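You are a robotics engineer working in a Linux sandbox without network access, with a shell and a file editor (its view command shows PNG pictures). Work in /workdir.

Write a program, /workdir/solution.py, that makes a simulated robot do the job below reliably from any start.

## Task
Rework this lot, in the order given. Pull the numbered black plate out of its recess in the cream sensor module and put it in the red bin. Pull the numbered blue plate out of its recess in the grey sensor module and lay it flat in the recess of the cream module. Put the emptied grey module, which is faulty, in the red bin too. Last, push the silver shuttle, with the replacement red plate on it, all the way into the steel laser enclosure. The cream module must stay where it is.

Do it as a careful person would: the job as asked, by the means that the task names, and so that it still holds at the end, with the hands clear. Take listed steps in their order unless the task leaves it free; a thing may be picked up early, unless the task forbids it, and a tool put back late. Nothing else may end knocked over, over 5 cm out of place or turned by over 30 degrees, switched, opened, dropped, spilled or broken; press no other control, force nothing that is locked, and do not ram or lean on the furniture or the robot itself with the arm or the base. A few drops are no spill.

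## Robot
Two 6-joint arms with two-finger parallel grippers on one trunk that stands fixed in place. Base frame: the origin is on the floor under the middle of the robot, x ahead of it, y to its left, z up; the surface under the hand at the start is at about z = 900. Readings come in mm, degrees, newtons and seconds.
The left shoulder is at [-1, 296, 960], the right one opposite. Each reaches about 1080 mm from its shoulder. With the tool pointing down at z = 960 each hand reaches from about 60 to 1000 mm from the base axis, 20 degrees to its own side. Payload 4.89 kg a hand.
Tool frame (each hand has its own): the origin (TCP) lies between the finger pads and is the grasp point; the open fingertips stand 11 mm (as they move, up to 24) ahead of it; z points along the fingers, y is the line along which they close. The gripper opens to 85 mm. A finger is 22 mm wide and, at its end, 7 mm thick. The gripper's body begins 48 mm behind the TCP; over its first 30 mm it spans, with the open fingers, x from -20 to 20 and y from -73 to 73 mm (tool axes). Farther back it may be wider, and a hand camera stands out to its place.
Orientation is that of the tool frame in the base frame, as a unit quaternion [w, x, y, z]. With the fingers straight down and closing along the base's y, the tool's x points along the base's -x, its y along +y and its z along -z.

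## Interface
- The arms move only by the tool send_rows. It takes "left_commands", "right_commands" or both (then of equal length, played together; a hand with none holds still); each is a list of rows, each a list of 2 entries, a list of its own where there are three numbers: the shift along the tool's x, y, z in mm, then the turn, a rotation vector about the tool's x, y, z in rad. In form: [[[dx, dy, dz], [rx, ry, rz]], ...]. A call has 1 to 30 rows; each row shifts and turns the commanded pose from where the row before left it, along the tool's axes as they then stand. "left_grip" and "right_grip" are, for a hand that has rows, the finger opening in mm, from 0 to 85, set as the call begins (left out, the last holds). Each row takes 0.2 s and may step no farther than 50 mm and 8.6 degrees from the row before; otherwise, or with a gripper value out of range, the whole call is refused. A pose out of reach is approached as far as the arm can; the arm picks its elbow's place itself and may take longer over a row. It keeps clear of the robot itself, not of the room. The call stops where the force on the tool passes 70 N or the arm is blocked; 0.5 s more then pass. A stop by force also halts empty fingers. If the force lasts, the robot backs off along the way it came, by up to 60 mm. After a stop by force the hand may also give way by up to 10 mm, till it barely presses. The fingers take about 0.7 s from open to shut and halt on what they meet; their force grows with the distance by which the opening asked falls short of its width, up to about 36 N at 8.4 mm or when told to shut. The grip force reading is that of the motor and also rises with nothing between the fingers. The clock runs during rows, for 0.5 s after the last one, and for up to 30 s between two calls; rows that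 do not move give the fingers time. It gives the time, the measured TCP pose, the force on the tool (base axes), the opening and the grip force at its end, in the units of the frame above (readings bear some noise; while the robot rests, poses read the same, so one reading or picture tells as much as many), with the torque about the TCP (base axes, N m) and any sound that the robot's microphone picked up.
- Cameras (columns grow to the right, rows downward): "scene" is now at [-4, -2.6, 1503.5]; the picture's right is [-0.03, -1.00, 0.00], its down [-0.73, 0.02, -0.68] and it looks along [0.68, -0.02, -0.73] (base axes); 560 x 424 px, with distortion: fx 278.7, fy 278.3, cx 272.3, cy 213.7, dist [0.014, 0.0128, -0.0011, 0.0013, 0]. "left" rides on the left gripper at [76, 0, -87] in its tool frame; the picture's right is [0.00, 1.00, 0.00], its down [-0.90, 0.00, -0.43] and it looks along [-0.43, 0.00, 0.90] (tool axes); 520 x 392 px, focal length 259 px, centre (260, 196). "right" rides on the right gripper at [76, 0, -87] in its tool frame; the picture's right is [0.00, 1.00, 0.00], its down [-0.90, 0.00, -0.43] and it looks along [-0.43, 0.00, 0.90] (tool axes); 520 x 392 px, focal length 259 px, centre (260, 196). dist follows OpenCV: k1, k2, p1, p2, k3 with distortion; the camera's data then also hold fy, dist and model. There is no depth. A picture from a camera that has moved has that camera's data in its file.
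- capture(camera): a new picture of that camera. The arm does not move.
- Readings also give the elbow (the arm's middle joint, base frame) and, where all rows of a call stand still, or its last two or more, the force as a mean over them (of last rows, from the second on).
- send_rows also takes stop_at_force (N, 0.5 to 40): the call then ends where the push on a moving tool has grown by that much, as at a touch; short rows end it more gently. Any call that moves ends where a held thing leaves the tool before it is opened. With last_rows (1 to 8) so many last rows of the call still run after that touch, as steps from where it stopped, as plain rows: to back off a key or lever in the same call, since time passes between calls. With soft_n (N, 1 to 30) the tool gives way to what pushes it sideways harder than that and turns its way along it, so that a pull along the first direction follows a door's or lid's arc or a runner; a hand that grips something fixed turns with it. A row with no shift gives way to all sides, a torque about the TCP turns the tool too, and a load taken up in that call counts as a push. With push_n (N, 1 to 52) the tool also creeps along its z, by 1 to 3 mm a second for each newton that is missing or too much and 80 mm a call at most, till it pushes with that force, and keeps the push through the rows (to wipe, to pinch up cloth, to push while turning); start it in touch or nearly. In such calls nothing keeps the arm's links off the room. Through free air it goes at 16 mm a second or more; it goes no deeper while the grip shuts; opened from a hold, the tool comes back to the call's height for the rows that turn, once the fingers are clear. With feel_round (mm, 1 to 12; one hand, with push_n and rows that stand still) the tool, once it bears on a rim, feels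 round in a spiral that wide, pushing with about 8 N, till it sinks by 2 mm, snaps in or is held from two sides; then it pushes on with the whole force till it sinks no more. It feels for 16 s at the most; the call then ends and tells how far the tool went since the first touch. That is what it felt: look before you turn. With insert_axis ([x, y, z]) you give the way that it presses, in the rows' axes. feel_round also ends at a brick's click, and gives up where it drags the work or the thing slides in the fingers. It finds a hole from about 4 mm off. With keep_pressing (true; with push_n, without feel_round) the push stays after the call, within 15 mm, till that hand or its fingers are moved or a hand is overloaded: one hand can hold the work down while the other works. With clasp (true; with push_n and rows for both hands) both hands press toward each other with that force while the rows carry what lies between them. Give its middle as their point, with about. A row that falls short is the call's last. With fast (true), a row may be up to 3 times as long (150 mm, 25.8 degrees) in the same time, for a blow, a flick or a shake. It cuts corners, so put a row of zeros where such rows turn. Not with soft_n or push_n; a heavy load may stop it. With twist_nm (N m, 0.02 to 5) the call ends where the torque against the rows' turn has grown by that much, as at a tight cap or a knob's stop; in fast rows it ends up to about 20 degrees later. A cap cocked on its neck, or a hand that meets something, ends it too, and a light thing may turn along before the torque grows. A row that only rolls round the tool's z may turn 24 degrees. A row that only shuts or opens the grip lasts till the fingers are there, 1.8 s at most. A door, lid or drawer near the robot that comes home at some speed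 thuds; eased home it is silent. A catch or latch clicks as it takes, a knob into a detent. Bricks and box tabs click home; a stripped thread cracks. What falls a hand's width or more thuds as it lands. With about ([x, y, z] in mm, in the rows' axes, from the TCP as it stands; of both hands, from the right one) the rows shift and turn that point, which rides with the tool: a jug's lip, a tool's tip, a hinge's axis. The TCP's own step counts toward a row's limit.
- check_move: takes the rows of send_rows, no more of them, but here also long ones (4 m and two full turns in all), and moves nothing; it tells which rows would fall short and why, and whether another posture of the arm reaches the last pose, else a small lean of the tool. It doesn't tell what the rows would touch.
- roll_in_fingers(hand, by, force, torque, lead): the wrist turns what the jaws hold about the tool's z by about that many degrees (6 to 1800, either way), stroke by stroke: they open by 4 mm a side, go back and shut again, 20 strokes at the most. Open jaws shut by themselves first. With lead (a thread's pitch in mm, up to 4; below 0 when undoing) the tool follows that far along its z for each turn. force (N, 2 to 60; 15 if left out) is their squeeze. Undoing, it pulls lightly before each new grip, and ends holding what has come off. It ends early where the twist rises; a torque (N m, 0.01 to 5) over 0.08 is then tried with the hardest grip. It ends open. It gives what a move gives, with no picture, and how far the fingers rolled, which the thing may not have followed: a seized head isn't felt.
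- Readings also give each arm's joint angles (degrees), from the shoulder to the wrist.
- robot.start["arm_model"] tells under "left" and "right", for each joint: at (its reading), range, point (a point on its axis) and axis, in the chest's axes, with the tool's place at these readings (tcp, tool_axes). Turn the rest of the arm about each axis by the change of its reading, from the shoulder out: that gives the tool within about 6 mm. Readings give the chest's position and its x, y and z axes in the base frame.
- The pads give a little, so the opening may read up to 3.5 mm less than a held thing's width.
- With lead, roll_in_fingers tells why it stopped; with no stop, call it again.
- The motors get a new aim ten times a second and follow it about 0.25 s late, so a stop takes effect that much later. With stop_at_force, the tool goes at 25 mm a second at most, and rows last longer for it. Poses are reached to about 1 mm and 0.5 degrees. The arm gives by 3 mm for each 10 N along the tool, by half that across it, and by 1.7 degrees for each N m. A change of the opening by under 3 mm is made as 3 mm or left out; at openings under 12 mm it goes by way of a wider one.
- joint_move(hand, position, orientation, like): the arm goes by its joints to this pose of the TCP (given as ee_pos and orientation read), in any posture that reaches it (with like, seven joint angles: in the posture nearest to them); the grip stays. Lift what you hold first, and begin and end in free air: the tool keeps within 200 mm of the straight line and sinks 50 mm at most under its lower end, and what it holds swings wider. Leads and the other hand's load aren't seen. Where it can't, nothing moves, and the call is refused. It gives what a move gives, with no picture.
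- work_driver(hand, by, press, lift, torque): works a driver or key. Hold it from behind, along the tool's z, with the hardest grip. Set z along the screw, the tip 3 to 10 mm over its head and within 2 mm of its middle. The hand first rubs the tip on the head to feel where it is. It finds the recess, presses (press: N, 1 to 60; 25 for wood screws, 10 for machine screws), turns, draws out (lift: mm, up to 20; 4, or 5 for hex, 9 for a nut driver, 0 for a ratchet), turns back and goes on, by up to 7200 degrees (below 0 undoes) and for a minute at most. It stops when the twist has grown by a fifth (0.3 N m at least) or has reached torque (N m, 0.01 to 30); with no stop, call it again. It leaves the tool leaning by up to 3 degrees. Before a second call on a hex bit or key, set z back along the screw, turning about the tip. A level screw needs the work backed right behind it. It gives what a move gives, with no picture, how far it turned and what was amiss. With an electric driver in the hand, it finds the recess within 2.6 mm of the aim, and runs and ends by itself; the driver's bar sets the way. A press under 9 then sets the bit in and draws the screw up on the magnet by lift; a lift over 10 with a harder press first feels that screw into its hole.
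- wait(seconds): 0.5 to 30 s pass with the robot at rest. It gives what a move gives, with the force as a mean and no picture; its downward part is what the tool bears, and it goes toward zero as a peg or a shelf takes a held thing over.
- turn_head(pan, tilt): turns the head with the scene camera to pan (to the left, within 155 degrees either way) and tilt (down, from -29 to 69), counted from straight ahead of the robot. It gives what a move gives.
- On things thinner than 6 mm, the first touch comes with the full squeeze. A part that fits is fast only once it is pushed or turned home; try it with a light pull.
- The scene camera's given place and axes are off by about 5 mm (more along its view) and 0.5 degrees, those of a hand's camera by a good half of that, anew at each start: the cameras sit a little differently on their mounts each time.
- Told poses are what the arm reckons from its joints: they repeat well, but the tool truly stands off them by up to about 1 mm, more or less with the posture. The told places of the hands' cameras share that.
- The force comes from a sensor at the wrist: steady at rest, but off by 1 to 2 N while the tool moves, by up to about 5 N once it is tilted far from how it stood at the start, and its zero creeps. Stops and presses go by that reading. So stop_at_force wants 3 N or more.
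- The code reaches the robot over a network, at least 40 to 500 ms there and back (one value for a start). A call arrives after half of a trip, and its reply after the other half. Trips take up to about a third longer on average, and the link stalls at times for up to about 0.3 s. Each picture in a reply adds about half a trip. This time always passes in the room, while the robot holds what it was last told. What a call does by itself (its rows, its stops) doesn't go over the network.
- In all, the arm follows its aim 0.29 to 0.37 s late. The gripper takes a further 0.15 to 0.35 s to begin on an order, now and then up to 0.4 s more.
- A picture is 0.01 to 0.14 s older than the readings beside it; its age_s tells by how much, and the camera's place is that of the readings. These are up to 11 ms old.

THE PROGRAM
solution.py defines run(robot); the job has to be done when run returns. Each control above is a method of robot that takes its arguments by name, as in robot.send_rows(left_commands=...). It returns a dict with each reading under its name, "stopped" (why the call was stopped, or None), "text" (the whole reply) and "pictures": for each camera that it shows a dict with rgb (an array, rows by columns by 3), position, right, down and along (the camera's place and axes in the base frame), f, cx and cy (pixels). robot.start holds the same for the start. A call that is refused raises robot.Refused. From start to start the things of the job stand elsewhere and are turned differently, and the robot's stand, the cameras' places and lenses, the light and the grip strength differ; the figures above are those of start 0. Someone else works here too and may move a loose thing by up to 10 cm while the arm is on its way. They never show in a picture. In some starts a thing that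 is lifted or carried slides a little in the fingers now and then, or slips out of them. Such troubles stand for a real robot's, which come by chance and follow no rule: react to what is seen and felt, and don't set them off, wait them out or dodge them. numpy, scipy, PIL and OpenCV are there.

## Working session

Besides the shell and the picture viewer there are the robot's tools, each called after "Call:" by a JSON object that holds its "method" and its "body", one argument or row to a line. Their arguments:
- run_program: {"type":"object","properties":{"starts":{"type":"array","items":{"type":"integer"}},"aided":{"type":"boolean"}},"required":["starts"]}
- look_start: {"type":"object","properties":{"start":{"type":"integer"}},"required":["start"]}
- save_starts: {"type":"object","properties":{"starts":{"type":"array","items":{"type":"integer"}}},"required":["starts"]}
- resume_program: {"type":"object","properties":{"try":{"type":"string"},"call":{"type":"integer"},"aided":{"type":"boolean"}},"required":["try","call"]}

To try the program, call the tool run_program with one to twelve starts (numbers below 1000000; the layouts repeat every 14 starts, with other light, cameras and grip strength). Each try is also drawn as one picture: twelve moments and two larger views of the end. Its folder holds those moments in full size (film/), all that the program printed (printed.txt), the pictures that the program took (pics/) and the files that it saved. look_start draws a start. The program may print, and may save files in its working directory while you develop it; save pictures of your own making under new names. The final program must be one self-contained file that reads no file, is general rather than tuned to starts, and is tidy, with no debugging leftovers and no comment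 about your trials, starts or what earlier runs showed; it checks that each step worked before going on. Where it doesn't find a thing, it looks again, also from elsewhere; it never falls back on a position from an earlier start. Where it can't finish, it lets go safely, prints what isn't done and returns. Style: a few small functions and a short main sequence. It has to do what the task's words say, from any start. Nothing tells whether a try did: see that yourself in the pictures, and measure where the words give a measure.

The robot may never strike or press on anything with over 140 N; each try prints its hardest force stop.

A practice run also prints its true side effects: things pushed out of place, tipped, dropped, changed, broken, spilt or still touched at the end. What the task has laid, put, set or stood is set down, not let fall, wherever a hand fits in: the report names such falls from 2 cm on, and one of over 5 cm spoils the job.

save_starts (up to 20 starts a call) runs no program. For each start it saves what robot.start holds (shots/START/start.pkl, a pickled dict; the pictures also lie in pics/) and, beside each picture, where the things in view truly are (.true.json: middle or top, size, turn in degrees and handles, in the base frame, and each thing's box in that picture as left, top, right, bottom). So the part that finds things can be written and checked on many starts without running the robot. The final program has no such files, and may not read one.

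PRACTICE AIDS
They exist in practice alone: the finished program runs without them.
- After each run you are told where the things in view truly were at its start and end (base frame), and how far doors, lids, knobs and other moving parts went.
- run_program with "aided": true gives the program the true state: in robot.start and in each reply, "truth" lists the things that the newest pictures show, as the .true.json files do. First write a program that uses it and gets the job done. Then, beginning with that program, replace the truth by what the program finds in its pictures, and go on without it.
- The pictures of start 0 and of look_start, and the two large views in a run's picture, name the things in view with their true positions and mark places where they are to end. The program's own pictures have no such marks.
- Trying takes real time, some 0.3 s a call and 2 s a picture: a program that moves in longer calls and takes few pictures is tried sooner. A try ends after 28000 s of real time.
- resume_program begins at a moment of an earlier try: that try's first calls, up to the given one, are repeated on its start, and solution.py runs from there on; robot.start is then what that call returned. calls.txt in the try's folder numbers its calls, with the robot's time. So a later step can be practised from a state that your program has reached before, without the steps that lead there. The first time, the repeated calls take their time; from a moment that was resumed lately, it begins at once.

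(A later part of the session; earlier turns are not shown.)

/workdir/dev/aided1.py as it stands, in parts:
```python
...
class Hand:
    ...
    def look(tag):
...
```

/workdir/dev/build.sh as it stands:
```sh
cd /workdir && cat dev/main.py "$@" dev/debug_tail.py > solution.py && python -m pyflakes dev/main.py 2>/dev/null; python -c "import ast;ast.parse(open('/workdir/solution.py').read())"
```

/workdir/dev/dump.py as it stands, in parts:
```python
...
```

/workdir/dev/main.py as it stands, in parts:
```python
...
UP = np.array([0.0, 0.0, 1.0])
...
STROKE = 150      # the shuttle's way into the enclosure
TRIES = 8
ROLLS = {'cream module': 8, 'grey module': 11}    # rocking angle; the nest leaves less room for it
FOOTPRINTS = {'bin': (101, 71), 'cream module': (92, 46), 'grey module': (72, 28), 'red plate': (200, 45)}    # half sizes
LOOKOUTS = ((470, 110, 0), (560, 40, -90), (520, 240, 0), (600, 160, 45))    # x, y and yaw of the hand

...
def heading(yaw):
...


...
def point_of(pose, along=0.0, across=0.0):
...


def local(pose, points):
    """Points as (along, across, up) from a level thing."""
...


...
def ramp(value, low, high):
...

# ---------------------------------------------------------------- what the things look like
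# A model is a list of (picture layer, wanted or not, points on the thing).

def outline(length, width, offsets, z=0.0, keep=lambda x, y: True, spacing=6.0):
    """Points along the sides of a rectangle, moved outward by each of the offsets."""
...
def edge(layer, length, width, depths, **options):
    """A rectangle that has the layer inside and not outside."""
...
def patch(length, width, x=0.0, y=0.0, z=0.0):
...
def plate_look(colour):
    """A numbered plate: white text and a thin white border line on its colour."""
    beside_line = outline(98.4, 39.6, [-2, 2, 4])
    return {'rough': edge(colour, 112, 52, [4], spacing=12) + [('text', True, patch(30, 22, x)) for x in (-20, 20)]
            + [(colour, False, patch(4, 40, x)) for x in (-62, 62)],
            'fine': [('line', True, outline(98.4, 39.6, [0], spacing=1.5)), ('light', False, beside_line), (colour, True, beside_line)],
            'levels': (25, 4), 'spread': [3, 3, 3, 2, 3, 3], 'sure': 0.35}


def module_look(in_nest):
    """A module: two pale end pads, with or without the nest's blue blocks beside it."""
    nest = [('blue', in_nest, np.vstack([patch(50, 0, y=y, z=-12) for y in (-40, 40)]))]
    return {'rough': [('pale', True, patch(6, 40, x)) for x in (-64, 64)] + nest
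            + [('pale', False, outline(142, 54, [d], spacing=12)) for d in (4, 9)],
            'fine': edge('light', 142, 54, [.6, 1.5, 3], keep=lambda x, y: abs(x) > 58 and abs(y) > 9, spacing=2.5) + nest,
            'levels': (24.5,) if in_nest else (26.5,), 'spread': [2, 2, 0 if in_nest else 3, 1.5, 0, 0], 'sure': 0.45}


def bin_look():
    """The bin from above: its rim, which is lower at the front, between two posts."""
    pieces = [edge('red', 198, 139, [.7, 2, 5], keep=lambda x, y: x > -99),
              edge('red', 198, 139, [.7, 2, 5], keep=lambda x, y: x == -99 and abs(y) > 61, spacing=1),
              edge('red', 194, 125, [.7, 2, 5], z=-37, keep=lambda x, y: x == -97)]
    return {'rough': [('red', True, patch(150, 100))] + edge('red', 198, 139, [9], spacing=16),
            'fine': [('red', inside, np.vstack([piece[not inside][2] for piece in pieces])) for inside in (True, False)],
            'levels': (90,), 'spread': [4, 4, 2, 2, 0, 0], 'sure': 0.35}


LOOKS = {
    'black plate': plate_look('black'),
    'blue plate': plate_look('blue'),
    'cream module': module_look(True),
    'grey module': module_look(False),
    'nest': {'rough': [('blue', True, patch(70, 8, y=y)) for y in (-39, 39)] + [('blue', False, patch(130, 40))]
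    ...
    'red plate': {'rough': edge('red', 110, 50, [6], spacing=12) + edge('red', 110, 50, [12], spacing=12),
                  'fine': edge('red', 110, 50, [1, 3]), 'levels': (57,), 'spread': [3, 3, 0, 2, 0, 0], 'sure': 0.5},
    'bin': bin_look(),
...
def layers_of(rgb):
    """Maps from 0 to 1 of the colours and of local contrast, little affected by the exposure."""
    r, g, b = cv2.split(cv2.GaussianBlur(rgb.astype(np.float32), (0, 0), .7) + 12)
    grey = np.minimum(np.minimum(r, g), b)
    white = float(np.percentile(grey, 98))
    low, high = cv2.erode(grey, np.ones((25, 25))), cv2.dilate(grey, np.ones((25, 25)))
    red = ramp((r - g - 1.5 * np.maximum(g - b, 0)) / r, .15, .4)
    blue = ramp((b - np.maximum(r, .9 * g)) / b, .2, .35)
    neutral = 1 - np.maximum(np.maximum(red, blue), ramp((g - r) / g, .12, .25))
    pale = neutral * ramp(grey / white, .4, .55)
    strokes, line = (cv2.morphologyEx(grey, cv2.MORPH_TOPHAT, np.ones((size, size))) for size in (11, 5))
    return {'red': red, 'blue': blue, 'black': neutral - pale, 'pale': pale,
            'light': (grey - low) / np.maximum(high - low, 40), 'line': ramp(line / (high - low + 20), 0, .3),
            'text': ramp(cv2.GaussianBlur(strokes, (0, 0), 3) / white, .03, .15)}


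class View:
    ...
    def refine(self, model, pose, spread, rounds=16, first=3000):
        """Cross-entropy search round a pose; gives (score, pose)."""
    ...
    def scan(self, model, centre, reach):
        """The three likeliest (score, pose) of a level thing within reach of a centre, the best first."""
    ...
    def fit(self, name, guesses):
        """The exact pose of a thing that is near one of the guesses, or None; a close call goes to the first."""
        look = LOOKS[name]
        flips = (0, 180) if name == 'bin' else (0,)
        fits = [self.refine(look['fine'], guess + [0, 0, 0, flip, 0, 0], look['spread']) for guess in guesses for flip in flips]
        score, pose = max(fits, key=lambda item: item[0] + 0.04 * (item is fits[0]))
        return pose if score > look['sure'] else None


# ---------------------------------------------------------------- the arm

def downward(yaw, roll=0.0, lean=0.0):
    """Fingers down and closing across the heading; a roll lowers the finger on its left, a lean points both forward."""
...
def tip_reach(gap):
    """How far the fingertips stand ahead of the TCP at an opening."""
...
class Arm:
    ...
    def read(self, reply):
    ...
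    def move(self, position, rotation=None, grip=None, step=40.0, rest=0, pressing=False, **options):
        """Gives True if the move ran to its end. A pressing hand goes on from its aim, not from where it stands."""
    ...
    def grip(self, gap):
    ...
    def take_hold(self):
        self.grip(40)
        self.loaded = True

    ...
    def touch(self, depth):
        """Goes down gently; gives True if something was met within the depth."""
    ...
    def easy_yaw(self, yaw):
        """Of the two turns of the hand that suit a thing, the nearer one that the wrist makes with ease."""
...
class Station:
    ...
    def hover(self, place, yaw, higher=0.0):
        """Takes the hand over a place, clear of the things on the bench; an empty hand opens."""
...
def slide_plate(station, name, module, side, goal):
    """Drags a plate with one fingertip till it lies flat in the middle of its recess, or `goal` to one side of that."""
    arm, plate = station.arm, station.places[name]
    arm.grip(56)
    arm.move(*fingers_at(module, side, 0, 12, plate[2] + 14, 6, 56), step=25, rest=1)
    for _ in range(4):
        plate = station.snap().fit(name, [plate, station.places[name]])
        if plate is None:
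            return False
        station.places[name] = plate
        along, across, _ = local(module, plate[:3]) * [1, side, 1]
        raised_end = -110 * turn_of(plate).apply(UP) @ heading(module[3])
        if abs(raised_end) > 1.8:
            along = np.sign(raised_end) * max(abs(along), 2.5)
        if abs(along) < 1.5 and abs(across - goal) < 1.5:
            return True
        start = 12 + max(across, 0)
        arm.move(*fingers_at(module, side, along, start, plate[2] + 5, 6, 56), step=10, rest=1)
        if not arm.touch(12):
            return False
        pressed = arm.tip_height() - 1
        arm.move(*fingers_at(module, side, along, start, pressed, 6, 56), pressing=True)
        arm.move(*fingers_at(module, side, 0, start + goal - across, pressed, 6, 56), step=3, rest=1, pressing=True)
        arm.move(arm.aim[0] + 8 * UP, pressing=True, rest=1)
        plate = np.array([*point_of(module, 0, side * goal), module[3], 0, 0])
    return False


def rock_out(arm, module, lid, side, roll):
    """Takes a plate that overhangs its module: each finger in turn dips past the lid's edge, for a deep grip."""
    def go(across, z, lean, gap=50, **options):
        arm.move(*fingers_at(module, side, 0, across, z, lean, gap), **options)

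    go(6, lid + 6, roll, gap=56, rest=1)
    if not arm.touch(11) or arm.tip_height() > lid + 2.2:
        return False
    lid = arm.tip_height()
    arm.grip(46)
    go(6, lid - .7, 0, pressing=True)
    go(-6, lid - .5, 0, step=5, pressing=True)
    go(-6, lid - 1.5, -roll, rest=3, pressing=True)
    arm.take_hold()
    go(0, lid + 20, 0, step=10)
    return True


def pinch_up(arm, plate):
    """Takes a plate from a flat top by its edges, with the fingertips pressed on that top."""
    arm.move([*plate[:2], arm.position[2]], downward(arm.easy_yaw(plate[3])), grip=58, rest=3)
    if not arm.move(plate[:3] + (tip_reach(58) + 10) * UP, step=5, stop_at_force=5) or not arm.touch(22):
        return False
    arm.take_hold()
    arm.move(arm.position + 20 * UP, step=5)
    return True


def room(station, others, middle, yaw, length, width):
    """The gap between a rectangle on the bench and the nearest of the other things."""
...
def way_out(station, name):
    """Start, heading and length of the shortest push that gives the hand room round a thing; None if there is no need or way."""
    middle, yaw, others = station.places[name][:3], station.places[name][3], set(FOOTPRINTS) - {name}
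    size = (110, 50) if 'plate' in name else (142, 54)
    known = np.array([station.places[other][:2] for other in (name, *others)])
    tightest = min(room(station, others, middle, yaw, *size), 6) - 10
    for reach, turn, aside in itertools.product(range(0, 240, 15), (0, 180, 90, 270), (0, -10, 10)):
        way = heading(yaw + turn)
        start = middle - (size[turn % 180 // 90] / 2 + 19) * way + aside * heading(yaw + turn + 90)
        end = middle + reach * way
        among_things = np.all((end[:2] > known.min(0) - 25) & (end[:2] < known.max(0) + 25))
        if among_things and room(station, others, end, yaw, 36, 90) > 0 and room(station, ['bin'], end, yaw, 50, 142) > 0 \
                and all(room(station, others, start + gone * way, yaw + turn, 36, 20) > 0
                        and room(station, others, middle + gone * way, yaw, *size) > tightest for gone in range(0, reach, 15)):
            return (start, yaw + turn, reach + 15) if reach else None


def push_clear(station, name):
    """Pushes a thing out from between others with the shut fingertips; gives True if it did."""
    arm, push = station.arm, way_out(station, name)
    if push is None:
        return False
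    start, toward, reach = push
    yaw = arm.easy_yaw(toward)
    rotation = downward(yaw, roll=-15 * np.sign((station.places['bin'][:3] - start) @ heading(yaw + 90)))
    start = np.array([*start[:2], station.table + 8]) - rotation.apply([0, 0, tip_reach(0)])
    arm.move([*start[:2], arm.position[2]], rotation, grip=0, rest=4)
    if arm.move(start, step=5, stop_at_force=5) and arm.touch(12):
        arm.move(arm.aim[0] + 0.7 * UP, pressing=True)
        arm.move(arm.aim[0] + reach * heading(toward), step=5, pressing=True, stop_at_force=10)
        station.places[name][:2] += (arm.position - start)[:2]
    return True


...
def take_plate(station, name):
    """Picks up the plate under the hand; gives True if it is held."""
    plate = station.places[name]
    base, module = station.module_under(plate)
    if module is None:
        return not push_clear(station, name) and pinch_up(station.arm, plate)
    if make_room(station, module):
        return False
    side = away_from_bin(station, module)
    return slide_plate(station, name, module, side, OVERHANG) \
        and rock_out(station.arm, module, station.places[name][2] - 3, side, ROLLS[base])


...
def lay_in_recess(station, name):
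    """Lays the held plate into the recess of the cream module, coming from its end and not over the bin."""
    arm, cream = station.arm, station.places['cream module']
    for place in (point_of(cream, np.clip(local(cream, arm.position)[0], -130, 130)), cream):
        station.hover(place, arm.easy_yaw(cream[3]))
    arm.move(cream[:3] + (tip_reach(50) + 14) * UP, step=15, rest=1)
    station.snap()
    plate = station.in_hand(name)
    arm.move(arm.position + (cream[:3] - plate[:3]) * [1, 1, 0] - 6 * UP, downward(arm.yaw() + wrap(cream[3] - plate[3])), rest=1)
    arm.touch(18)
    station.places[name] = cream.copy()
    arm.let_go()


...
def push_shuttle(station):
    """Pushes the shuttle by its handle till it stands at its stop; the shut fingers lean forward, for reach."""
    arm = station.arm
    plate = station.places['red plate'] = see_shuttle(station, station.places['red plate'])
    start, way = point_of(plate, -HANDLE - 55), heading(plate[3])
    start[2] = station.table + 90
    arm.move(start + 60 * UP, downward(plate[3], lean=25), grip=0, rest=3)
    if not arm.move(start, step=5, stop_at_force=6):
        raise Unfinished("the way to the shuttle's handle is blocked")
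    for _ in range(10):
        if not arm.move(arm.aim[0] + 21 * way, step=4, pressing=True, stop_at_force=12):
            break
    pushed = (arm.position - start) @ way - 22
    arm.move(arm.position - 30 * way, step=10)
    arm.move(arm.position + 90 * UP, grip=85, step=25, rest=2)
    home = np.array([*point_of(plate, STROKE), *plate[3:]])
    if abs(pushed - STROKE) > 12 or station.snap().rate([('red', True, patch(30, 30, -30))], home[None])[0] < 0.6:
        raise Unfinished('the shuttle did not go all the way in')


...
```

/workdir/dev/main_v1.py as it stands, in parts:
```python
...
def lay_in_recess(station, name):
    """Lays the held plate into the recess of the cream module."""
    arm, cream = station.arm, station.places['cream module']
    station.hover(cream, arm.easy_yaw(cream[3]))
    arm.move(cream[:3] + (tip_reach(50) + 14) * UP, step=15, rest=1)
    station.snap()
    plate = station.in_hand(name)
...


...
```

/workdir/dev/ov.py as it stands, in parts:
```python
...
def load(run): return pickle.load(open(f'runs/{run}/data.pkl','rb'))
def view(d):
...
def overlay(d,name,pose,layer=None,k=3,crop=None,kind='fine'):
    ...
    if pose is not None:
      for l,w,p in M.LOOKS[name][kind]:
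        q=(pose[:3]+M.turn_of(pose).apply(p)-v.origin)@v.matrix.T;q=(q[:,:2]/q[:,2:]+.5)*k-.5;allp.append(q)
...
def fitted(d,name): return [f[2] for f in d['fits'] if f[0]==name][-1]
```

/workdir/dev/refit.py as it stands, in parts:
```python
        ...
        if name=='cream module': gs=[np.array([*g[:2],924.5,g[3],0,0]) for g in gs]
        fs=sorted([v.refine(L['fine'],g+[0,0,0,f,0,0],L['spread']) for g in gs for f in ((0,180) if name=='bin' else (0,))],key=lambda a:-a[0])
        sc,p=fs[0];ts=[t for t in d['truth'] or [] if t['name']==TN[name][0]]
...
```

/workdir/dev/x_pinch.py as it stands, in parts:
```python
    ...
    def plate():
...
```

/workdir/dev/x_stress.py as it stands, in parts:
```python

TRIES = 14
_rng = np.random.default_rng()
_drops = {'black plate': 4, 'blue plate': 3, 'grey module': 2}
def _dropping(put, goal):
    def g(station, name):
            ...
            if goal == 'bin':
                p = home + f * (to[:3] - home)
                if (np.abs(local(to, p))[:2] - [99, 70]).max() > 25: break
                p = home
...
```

```bash
cd /workdir; python - <<'E'
s=open('dev/main.py').read()
def rep(a,b,n=1):
    global s
    assert s.count(a)==n,(s.count(a),a)
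    s=s.replace(a,b)
rep("TRIES = 8","TRIES = 12")
rep("""FOOTPRINTS = {'bin': (101, 71), 'cream module': (92, 46), 'grey module': (72, 28), 'red plate': (200, 45)}    # half sizes
""","""FOOTPRINTS = {'bin': (101, 71), 'cream module': (92, 46), 'grey module': (72, 28),    # half length and half width
              'nest': (155, 60), 'red plate': (200, 45)}                               # with its sensors; with the shuttle
""")
rep("""# A model is a list of (picture layer, wanted or not, points on the thing).""",
"""# A model is a list of (picture layer, wanted or not, points on the thing). A look holds a rough model, to search with
# at some levels over the table, and fine ones with their least scores, to measure with from a spread of poses.""")
rep("""    \"\"\"A numbered plate: white text and a thin white border line on its colour.\"\"\"""",
    """    \"\"\"A numbered plate: white text and a thin white border line on its colour; its back is plain.\"\"\"""")
rep("""            'fine': [('line', True, outline(98.4, 39.6, [0], spacing=1.5)), ('light', False, beside_line), (colour, True, beside_line)],
            'levels': (25, 4), 'spread': [3, 3, 3, 2, 3, 3], 'sure': 0.35}""",
"""            'fine': [(face, 0.35), (edge(colour, 111, 51, [.7, 2, 4], z=-1), 0.7)],
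            'levels': (25, 4), 'spread': [3, 3, 3, 2, 3, 3]}""")
rep("""    beside_line = outline(98.4, 39.6, [-2, 2, 4])
""","""    beside_line = outline(98.4, 39.6, [-2, 2, 4])
    face = [('line', True, outline(98.4, 39.6, [0], spacing=1.5)), ('light', False, beside_line), (colour, True, beside_line)]
""")
rep("""    return {'rough': [('pale', True, patch(6, 40, x)) for x in (-64, 64)] + nest
""","""    pads = edge('light', 142, 54, [.6, 1.5, 3], keep=lambda x, y: abs(x) > 58 and abs(y) > 9, spacing=2.5)
    return {'rough': [('pale', True, patch(6, 40, x)) for x in (-64, 64)] + nest
""")
rep("""            'fine': edge('light', 142, 54, [.6, 1.5, 3], keep=lambda x, y: abs(x) > 58 and abs(y) > 9, spacing=2.5) + nest,
            'levels': (24.5,) if in_nest else (26.5,), 'spread': [2, 2, 0 if in_nest else 3, 1.5, 0, 0], 'sure': 0.45}""",
"""            'fine': [(pads + nest, 0.45 if in_nest else 0.5)],
            'levels': (24.5,) if in_nest else (26.5,), 'spread': [2, 2, 0 if in_nest else 3, 1.5, 0, 0]}""")
rep("""            'fine': [('red', inside, np.vstack([piece[not inside][2] for piece in pieces])) for inside in (True, False)],
            'levels': (90,), 'spread': [4, 4, 2, 2, 0, 0], 'sure': 0.35}""",
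"""            'fine': [([('red', inside, np.vstack([piece[not inside][2] for piece in pieces])) for inside in (True, False)], 0.35)],
            'levels': (90,), 'spread': [4, 4, 2, 2, 0, 0]}""")
rep("""'fine': edge('red', 110, 50, [1, 3]), 'levels': (57,), 'spread': [3, 3, 0, 2, 0, 0], 'sure': 0.5}""",
    """'fine': [(edge('red', 110, 50, [1, 3]), 0.5)], 'levels': (57,), 'spread': [3, 3, 0, 2, 0, 0]}""")
rep("""'text': ramp(cv2.GaussianBlur(strokes, (0, 0), 3) / white, .03, .15)}""","""'text': .45 + .55 * ramp(cv2.GaussianBlur(strokes, (0, 0), 3) / white, .03, .15)}""")
rep("""        look = LOOKS[name]
        flips = (0, 180) if name == 'bin' else (0,)
        fits = [self.refine(look['fine'], guess + [0, 0, 0, flip, 0, 0], look['spread']) for guess in guesses for flip in flips]
        score, pose = max(fits, key=lambda item: item[0] + 0.04 * (item is fits[0]))
        return pose if score > look['sure'] else None
""","""        flips = (0, 180) if name == 'bin' else (0,)
        for model, least in LOOKS[name]['fine']:
            fits = [self.refine(model, guess + [0, 0, 0, flip, 0, 0], LOOKS[name]['spread']) for guess in guesses for flip in flips]
            score, pose = max(fits, key=lambda item: item[0] + 0.04 * (item is fits[0]))
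            if score > least:
                return pose
        return None
""")
rep("""        self.grip(40)
""","""        self.grip(0)
""")
rep("""    arm.take_hold()
    arm.move(arm.position + 20 * UP, step=5)
""","""    arm.take_hold()
    arm.move(arm.position + 6 * UP, step=1)
    arm.move(arm.position + 20 * UP, step=5, rest=3)
""")
rep("""with the fingertips pressed on that top.\"\"\"""","""with the fingertips pressed on that top; the shallow grip wants a slow lift.\"\"\"""")
rep("""    middle, yaw, others = station.places[name][:3], station.places[name][3], set(FOOTPRINTS) - {name}
""","""    middle, yaw, others = station.places[name][:3], station.places[name][3], set(FOOTPRINTS) - {name, 'nest'}
""")
rep("""room(station, others, end, yaw, 36, 90) > 0 and""","""room(station, others | {'nest'}, end, yaw, 36, 90) > 0 and""")
rep("""    rotation = downward(yaw, roll=-15 * np.sign((station.places['bin'][:3] - start) @ heading(yaw + 90)))
""","""    cramped = ramp(room(station, ['bin'], start + reach / 2 * heading(toward), yaw, reach + 40, 10), 65, 20)
    rotation = downward(yaw, roll=-25 * cramped * np.sign((station.places['bin'][:3] - start) @ heading(yaw + 90)))
""")
rep("""step=5, pressing=True, stop_at_force=10)""","""step=5, pressing=True, stop_at_force=12)""")
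rep("""    \"\"\"Pushes a thing out from between others with the shut fingertips; gives True if it did.\"\"\"""",
    """    \"\"\"Pushes a thing out from between others with the shut fingertips, leaning away from the bin; gives True if it did.\"\"\"""")
rep("""    \"\"\"Lays the held plate into the recess of the cream module, coming from its end and not over the bin.\"\"\"
    arm, cream = station.arm, station.places['cream module']
    for place in (point_of(cream, np.clip(local(cream, arm.position)[0], -130, 130)), cream):
        station.hover(place, arm.easy_yaw(cream[3]))
""","""    \"\"\"Lays the held plate into the recess of the cream module.\"\"\"
    arm, cream = station.arm, station.places['cream module']
    station.hover(cream, arm.easy_yaw(cream[3]))
""")
open('dev/main.py','w').write(s)
o=open('dev/ov.py').read()
o=o.replace("for l,w,p in M.LOOKS[name][kind]:","for l,w,p in (M.LOOKS[name][kind][0][0] if kind=='fine' else M.LOOKS[name][kind]):")
open('dev/ov.py','w').write(o)
o=open('dev/refit.py').read().replace("L['fine']","L['fine'][0][0]");open('dev/refit.py','w').write(o)
x=open('dev/x_stress.py').read()
a=x.index("                way = point_of"); b=x.index("                break\n        yaw0")
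x=x[:a]+"                p = home + f * (to[:3] - home)\n"+x[b:]
x=x.replace("TRIES = 14","TRIES = 18").replace("'black plate': 4, 'blue plate': 3, 'grey module': 2","'black plate': 2, 'blue plate': 2, 'grey module': 2")
open('dev/x_stress.py','w').write(x)
E
sh dev/build.sh; cat dev/t_coarse.py | head -40; python - <<'E'
import sys; sys.path.insert(0,'dev')
from ov import *
np.set_printoptions(precision=2,suppress=True)
E=load('021_start101')
v=view(E[14])
found=[i for lv in (25,4) for i in v.scan(M.LOOKS['black plate']['rough'],[615,151,900+lv],120)]
found.sort(key=lambda i:-i[0]); print(found[:4])
L=M.LOOKS['black plate']
print(v.fit('black plate',[f[1] for f in found[:3]]), v.refine(L['fine'][1][0],found[0][1],L['spread']))
E
```

```text
import pickle,sys,time,json,glob,numpy as np
sys.path.insert(0,'dev')
from see import *
def truths(T):
    pl=sorted([t for t in T if t['name']=='marked plate'],key=lambda t:t['centre'][0])
    o={}
    if len(pl)==2: o['nest'],o['blue plate']=pl
    for t in T:
        if t['name']=='reject bin': o['bin']=t
        if t['name']=='blank plate': o['red plate']=t
    return o
Zs={'nest':914,'black plate':925,'blue plate':925,'bin':970,'red plate':957}
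def test(tag,pic,T):
    v=View(pic);o=truths(T);s=f'{tag:8s}'
    for n,t in o.items():
        t0=time.time()
        f=v.scan(MODELS[n]['rough'],[600,50,Zs[n]],500,range(0,180,12))
        e=[np.hypot(*(p[:2]-t['centre'][:2])) for p,_ in f]
        s+=f' | {n[:5]} {e[0]:4.0f} {f[0][1]:.2f} ({f[1][1]:.2f})'
    print(s,f'{time.time()-t0:.1f}s')
cam=sys.argv[1]
for s in sys.argv[2:]:
    S=pickle.load(open(f'shots/{s}/start.pkl','rb'))
    T=json.load(open(glob.glob(f'shots/{s}/pics/*scene.true.json')[0]))
    if isinstance(T,dict): T=[v for v in T.values() if isinstance(v,list)][0]
    test(s,S['pictures'][cam],T)
[(np.float32(0.1840905), array([648.2 , 181.05, 904.  ,  64.25,   0.  ,   0.  ])), (np.float32(0.090635076), array([668.65, 143.51, 904.  , 153.39,   0.  ,   0.  ])), (np.float32(0.085673064), array([634.71, 169.09, 925.  ,  64.01,   0.  ,   0.  ])), (np.float32(0.079738066), array([602.12, 167.36, 925.  , 156.71,   0.  ,   0.  ]))]
[652.68 185.67 889.73  64.94  -3.33  -0.54] (np.float32(0.902602), array([652.46, 185.14, 890.95,  64.43,  -2.35,   0.72]))
```

```bash
cd /workdir; python - <<'E'
import sys; sys.path.insert(0,'dev')
from ov import *
np.set_printoptions(precision=1,suppress=True)
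E=load('021_start101')
v=view(E[14])
for L,W in ((110,50),(109,49),(108,48)):
    print(L,v.refine(M.edge('black',L,W,[.7,2,4]),np.array([648,181,904,64,0,0.]),[3,3,3,2,3,3]))
for run,n,name in (('021_start104',35,'blue plate'),('021_start104',26,'black plate'),('021_start104',28,'black plate'),('021_start104',29,'blue plate'),('021_start105',15,'black plate'),('016_start6',11,'black plate'),('016_start6',6,'black plate')):
    d=load(run)[n]; p=fitted(d,name); v=view(d)
    for L,W in ((110,50),(109,49)):
        s,q=v.refine(M.edge(name.split()[0],L,W,[.7,2,4]),p,[3,3,3,2,3,3]); print(run,n,name,L,round(s,2),q-p)
E
```

```text
110 (np.float32(0.94407636), array([651.9, 184.9, 891.6,  64.6,  -2.5,   0.1]))
109 (np.float32(0.95187145), array([650.9, 183.9, 895. ,  64.5,  -1.6,  -0.6]))
108 (np.float32(0.9545347), array([649.7, 182.6, 899.4,  64.3,  -0.3,  -1. ]))
021_start104 35 blue plate 110 0.95 [ 0.1  0.1  0.5  0.   0.5 -0.2]
021_start104 35 blue plate 109 0.94 [ 0.4  0.7  4.8  0.  -1.4 -0.1]
021_start104 26 black plate 110 0.85 [ 0.2 -0.6 -5.1 -0.2 -2.  -2.9]
021_start104 26 black plate 109 0.86 [ 0.1  0.  -1.5 -0.2 -0.8 -1.8]
021_start104 28 black plate 110 0.84 [ 0.6 -0.8 -7.7 -0.3 -1.2 -6.8]
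021_start104 28 black plate 109 0.85 [ 0.5 -0.2 -4.3 -0.1 -0.4 -4.7]
021_start104 29 blue plate 110 0.97 [ 0.2  0.2  0.1 -0.3  0.1  1.7]
021_start104 29 blue plate 109 0.97 [ 0.5  0.6  3.5 -0.3 -1.4  2. ]
021_start105 15 black plate 110 0.84 [ 0.2 -0.6 -6.1 -0.  -1.6 -2.9]
021_start105 15 black plate 109 0.85 [ 0.1  0.1 -2.2 -0.1 -0.2 -2. ]
016_start6 11 black plate 110 0.83 [ 0.5 -0.9 -9.3  0.2 -2.5 -8.6]
016_start6 11 black plate 109 0.84 [ 0.3 -0.4 -6.1  0.  -1.4 -4.1]
016_start6 6 black plate 110 0.86 [ 0.   0.8 -1.5  0.   3.1 -0.1]
016_start6 6 black plate 109 0.87 [ 0.1  1.3  2.   0.1  1.3 -0.5]
```

```bash
cd /workdir; python - <<'E'
s=open('dev/main.py').read()
def rep(a,b,n=1):
    global s
    assert s.count(a)==n,(s.count(a),a)
    s=s.replace(a,b)
rep("edge(colour, 111, 51, [.7, 2, 4], z=-1)","edge(colour, 109, 49, [.7, 2, 4])")
rep("""def pinch_up(arm, plate):""","""def pinch_up(station, name):""")
rep("""    arm.move([*plate[:2], arm.position[2]], downward(arm.easy_yaw(plate[3])), grip=58, rest=3)
    if not arm.move(plate[:3] + (tip_reach(58) + 10) * UP, step=5, stop_at_force=5) or not arm.touch(22):
""","""    arm, plate = station.arm, station.places[name]
    arm.move([*plate[:2], arm.position[2]], downward(arm.easy_yaw(plate[3])), grip=58, rest=3)
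    if not arm.move([*plate[:2], max(plate[2], station.table) + tip_reach(58) + 10], step=5, stop_at_force=5) or not arm.touch(22):
""")
rep("pinch_up(station.arm, plate)","pinch_up(station, name)")
open('dev/main.py','w').write(s)
E
sh dev/build.sh
```

```text
(no output)
```

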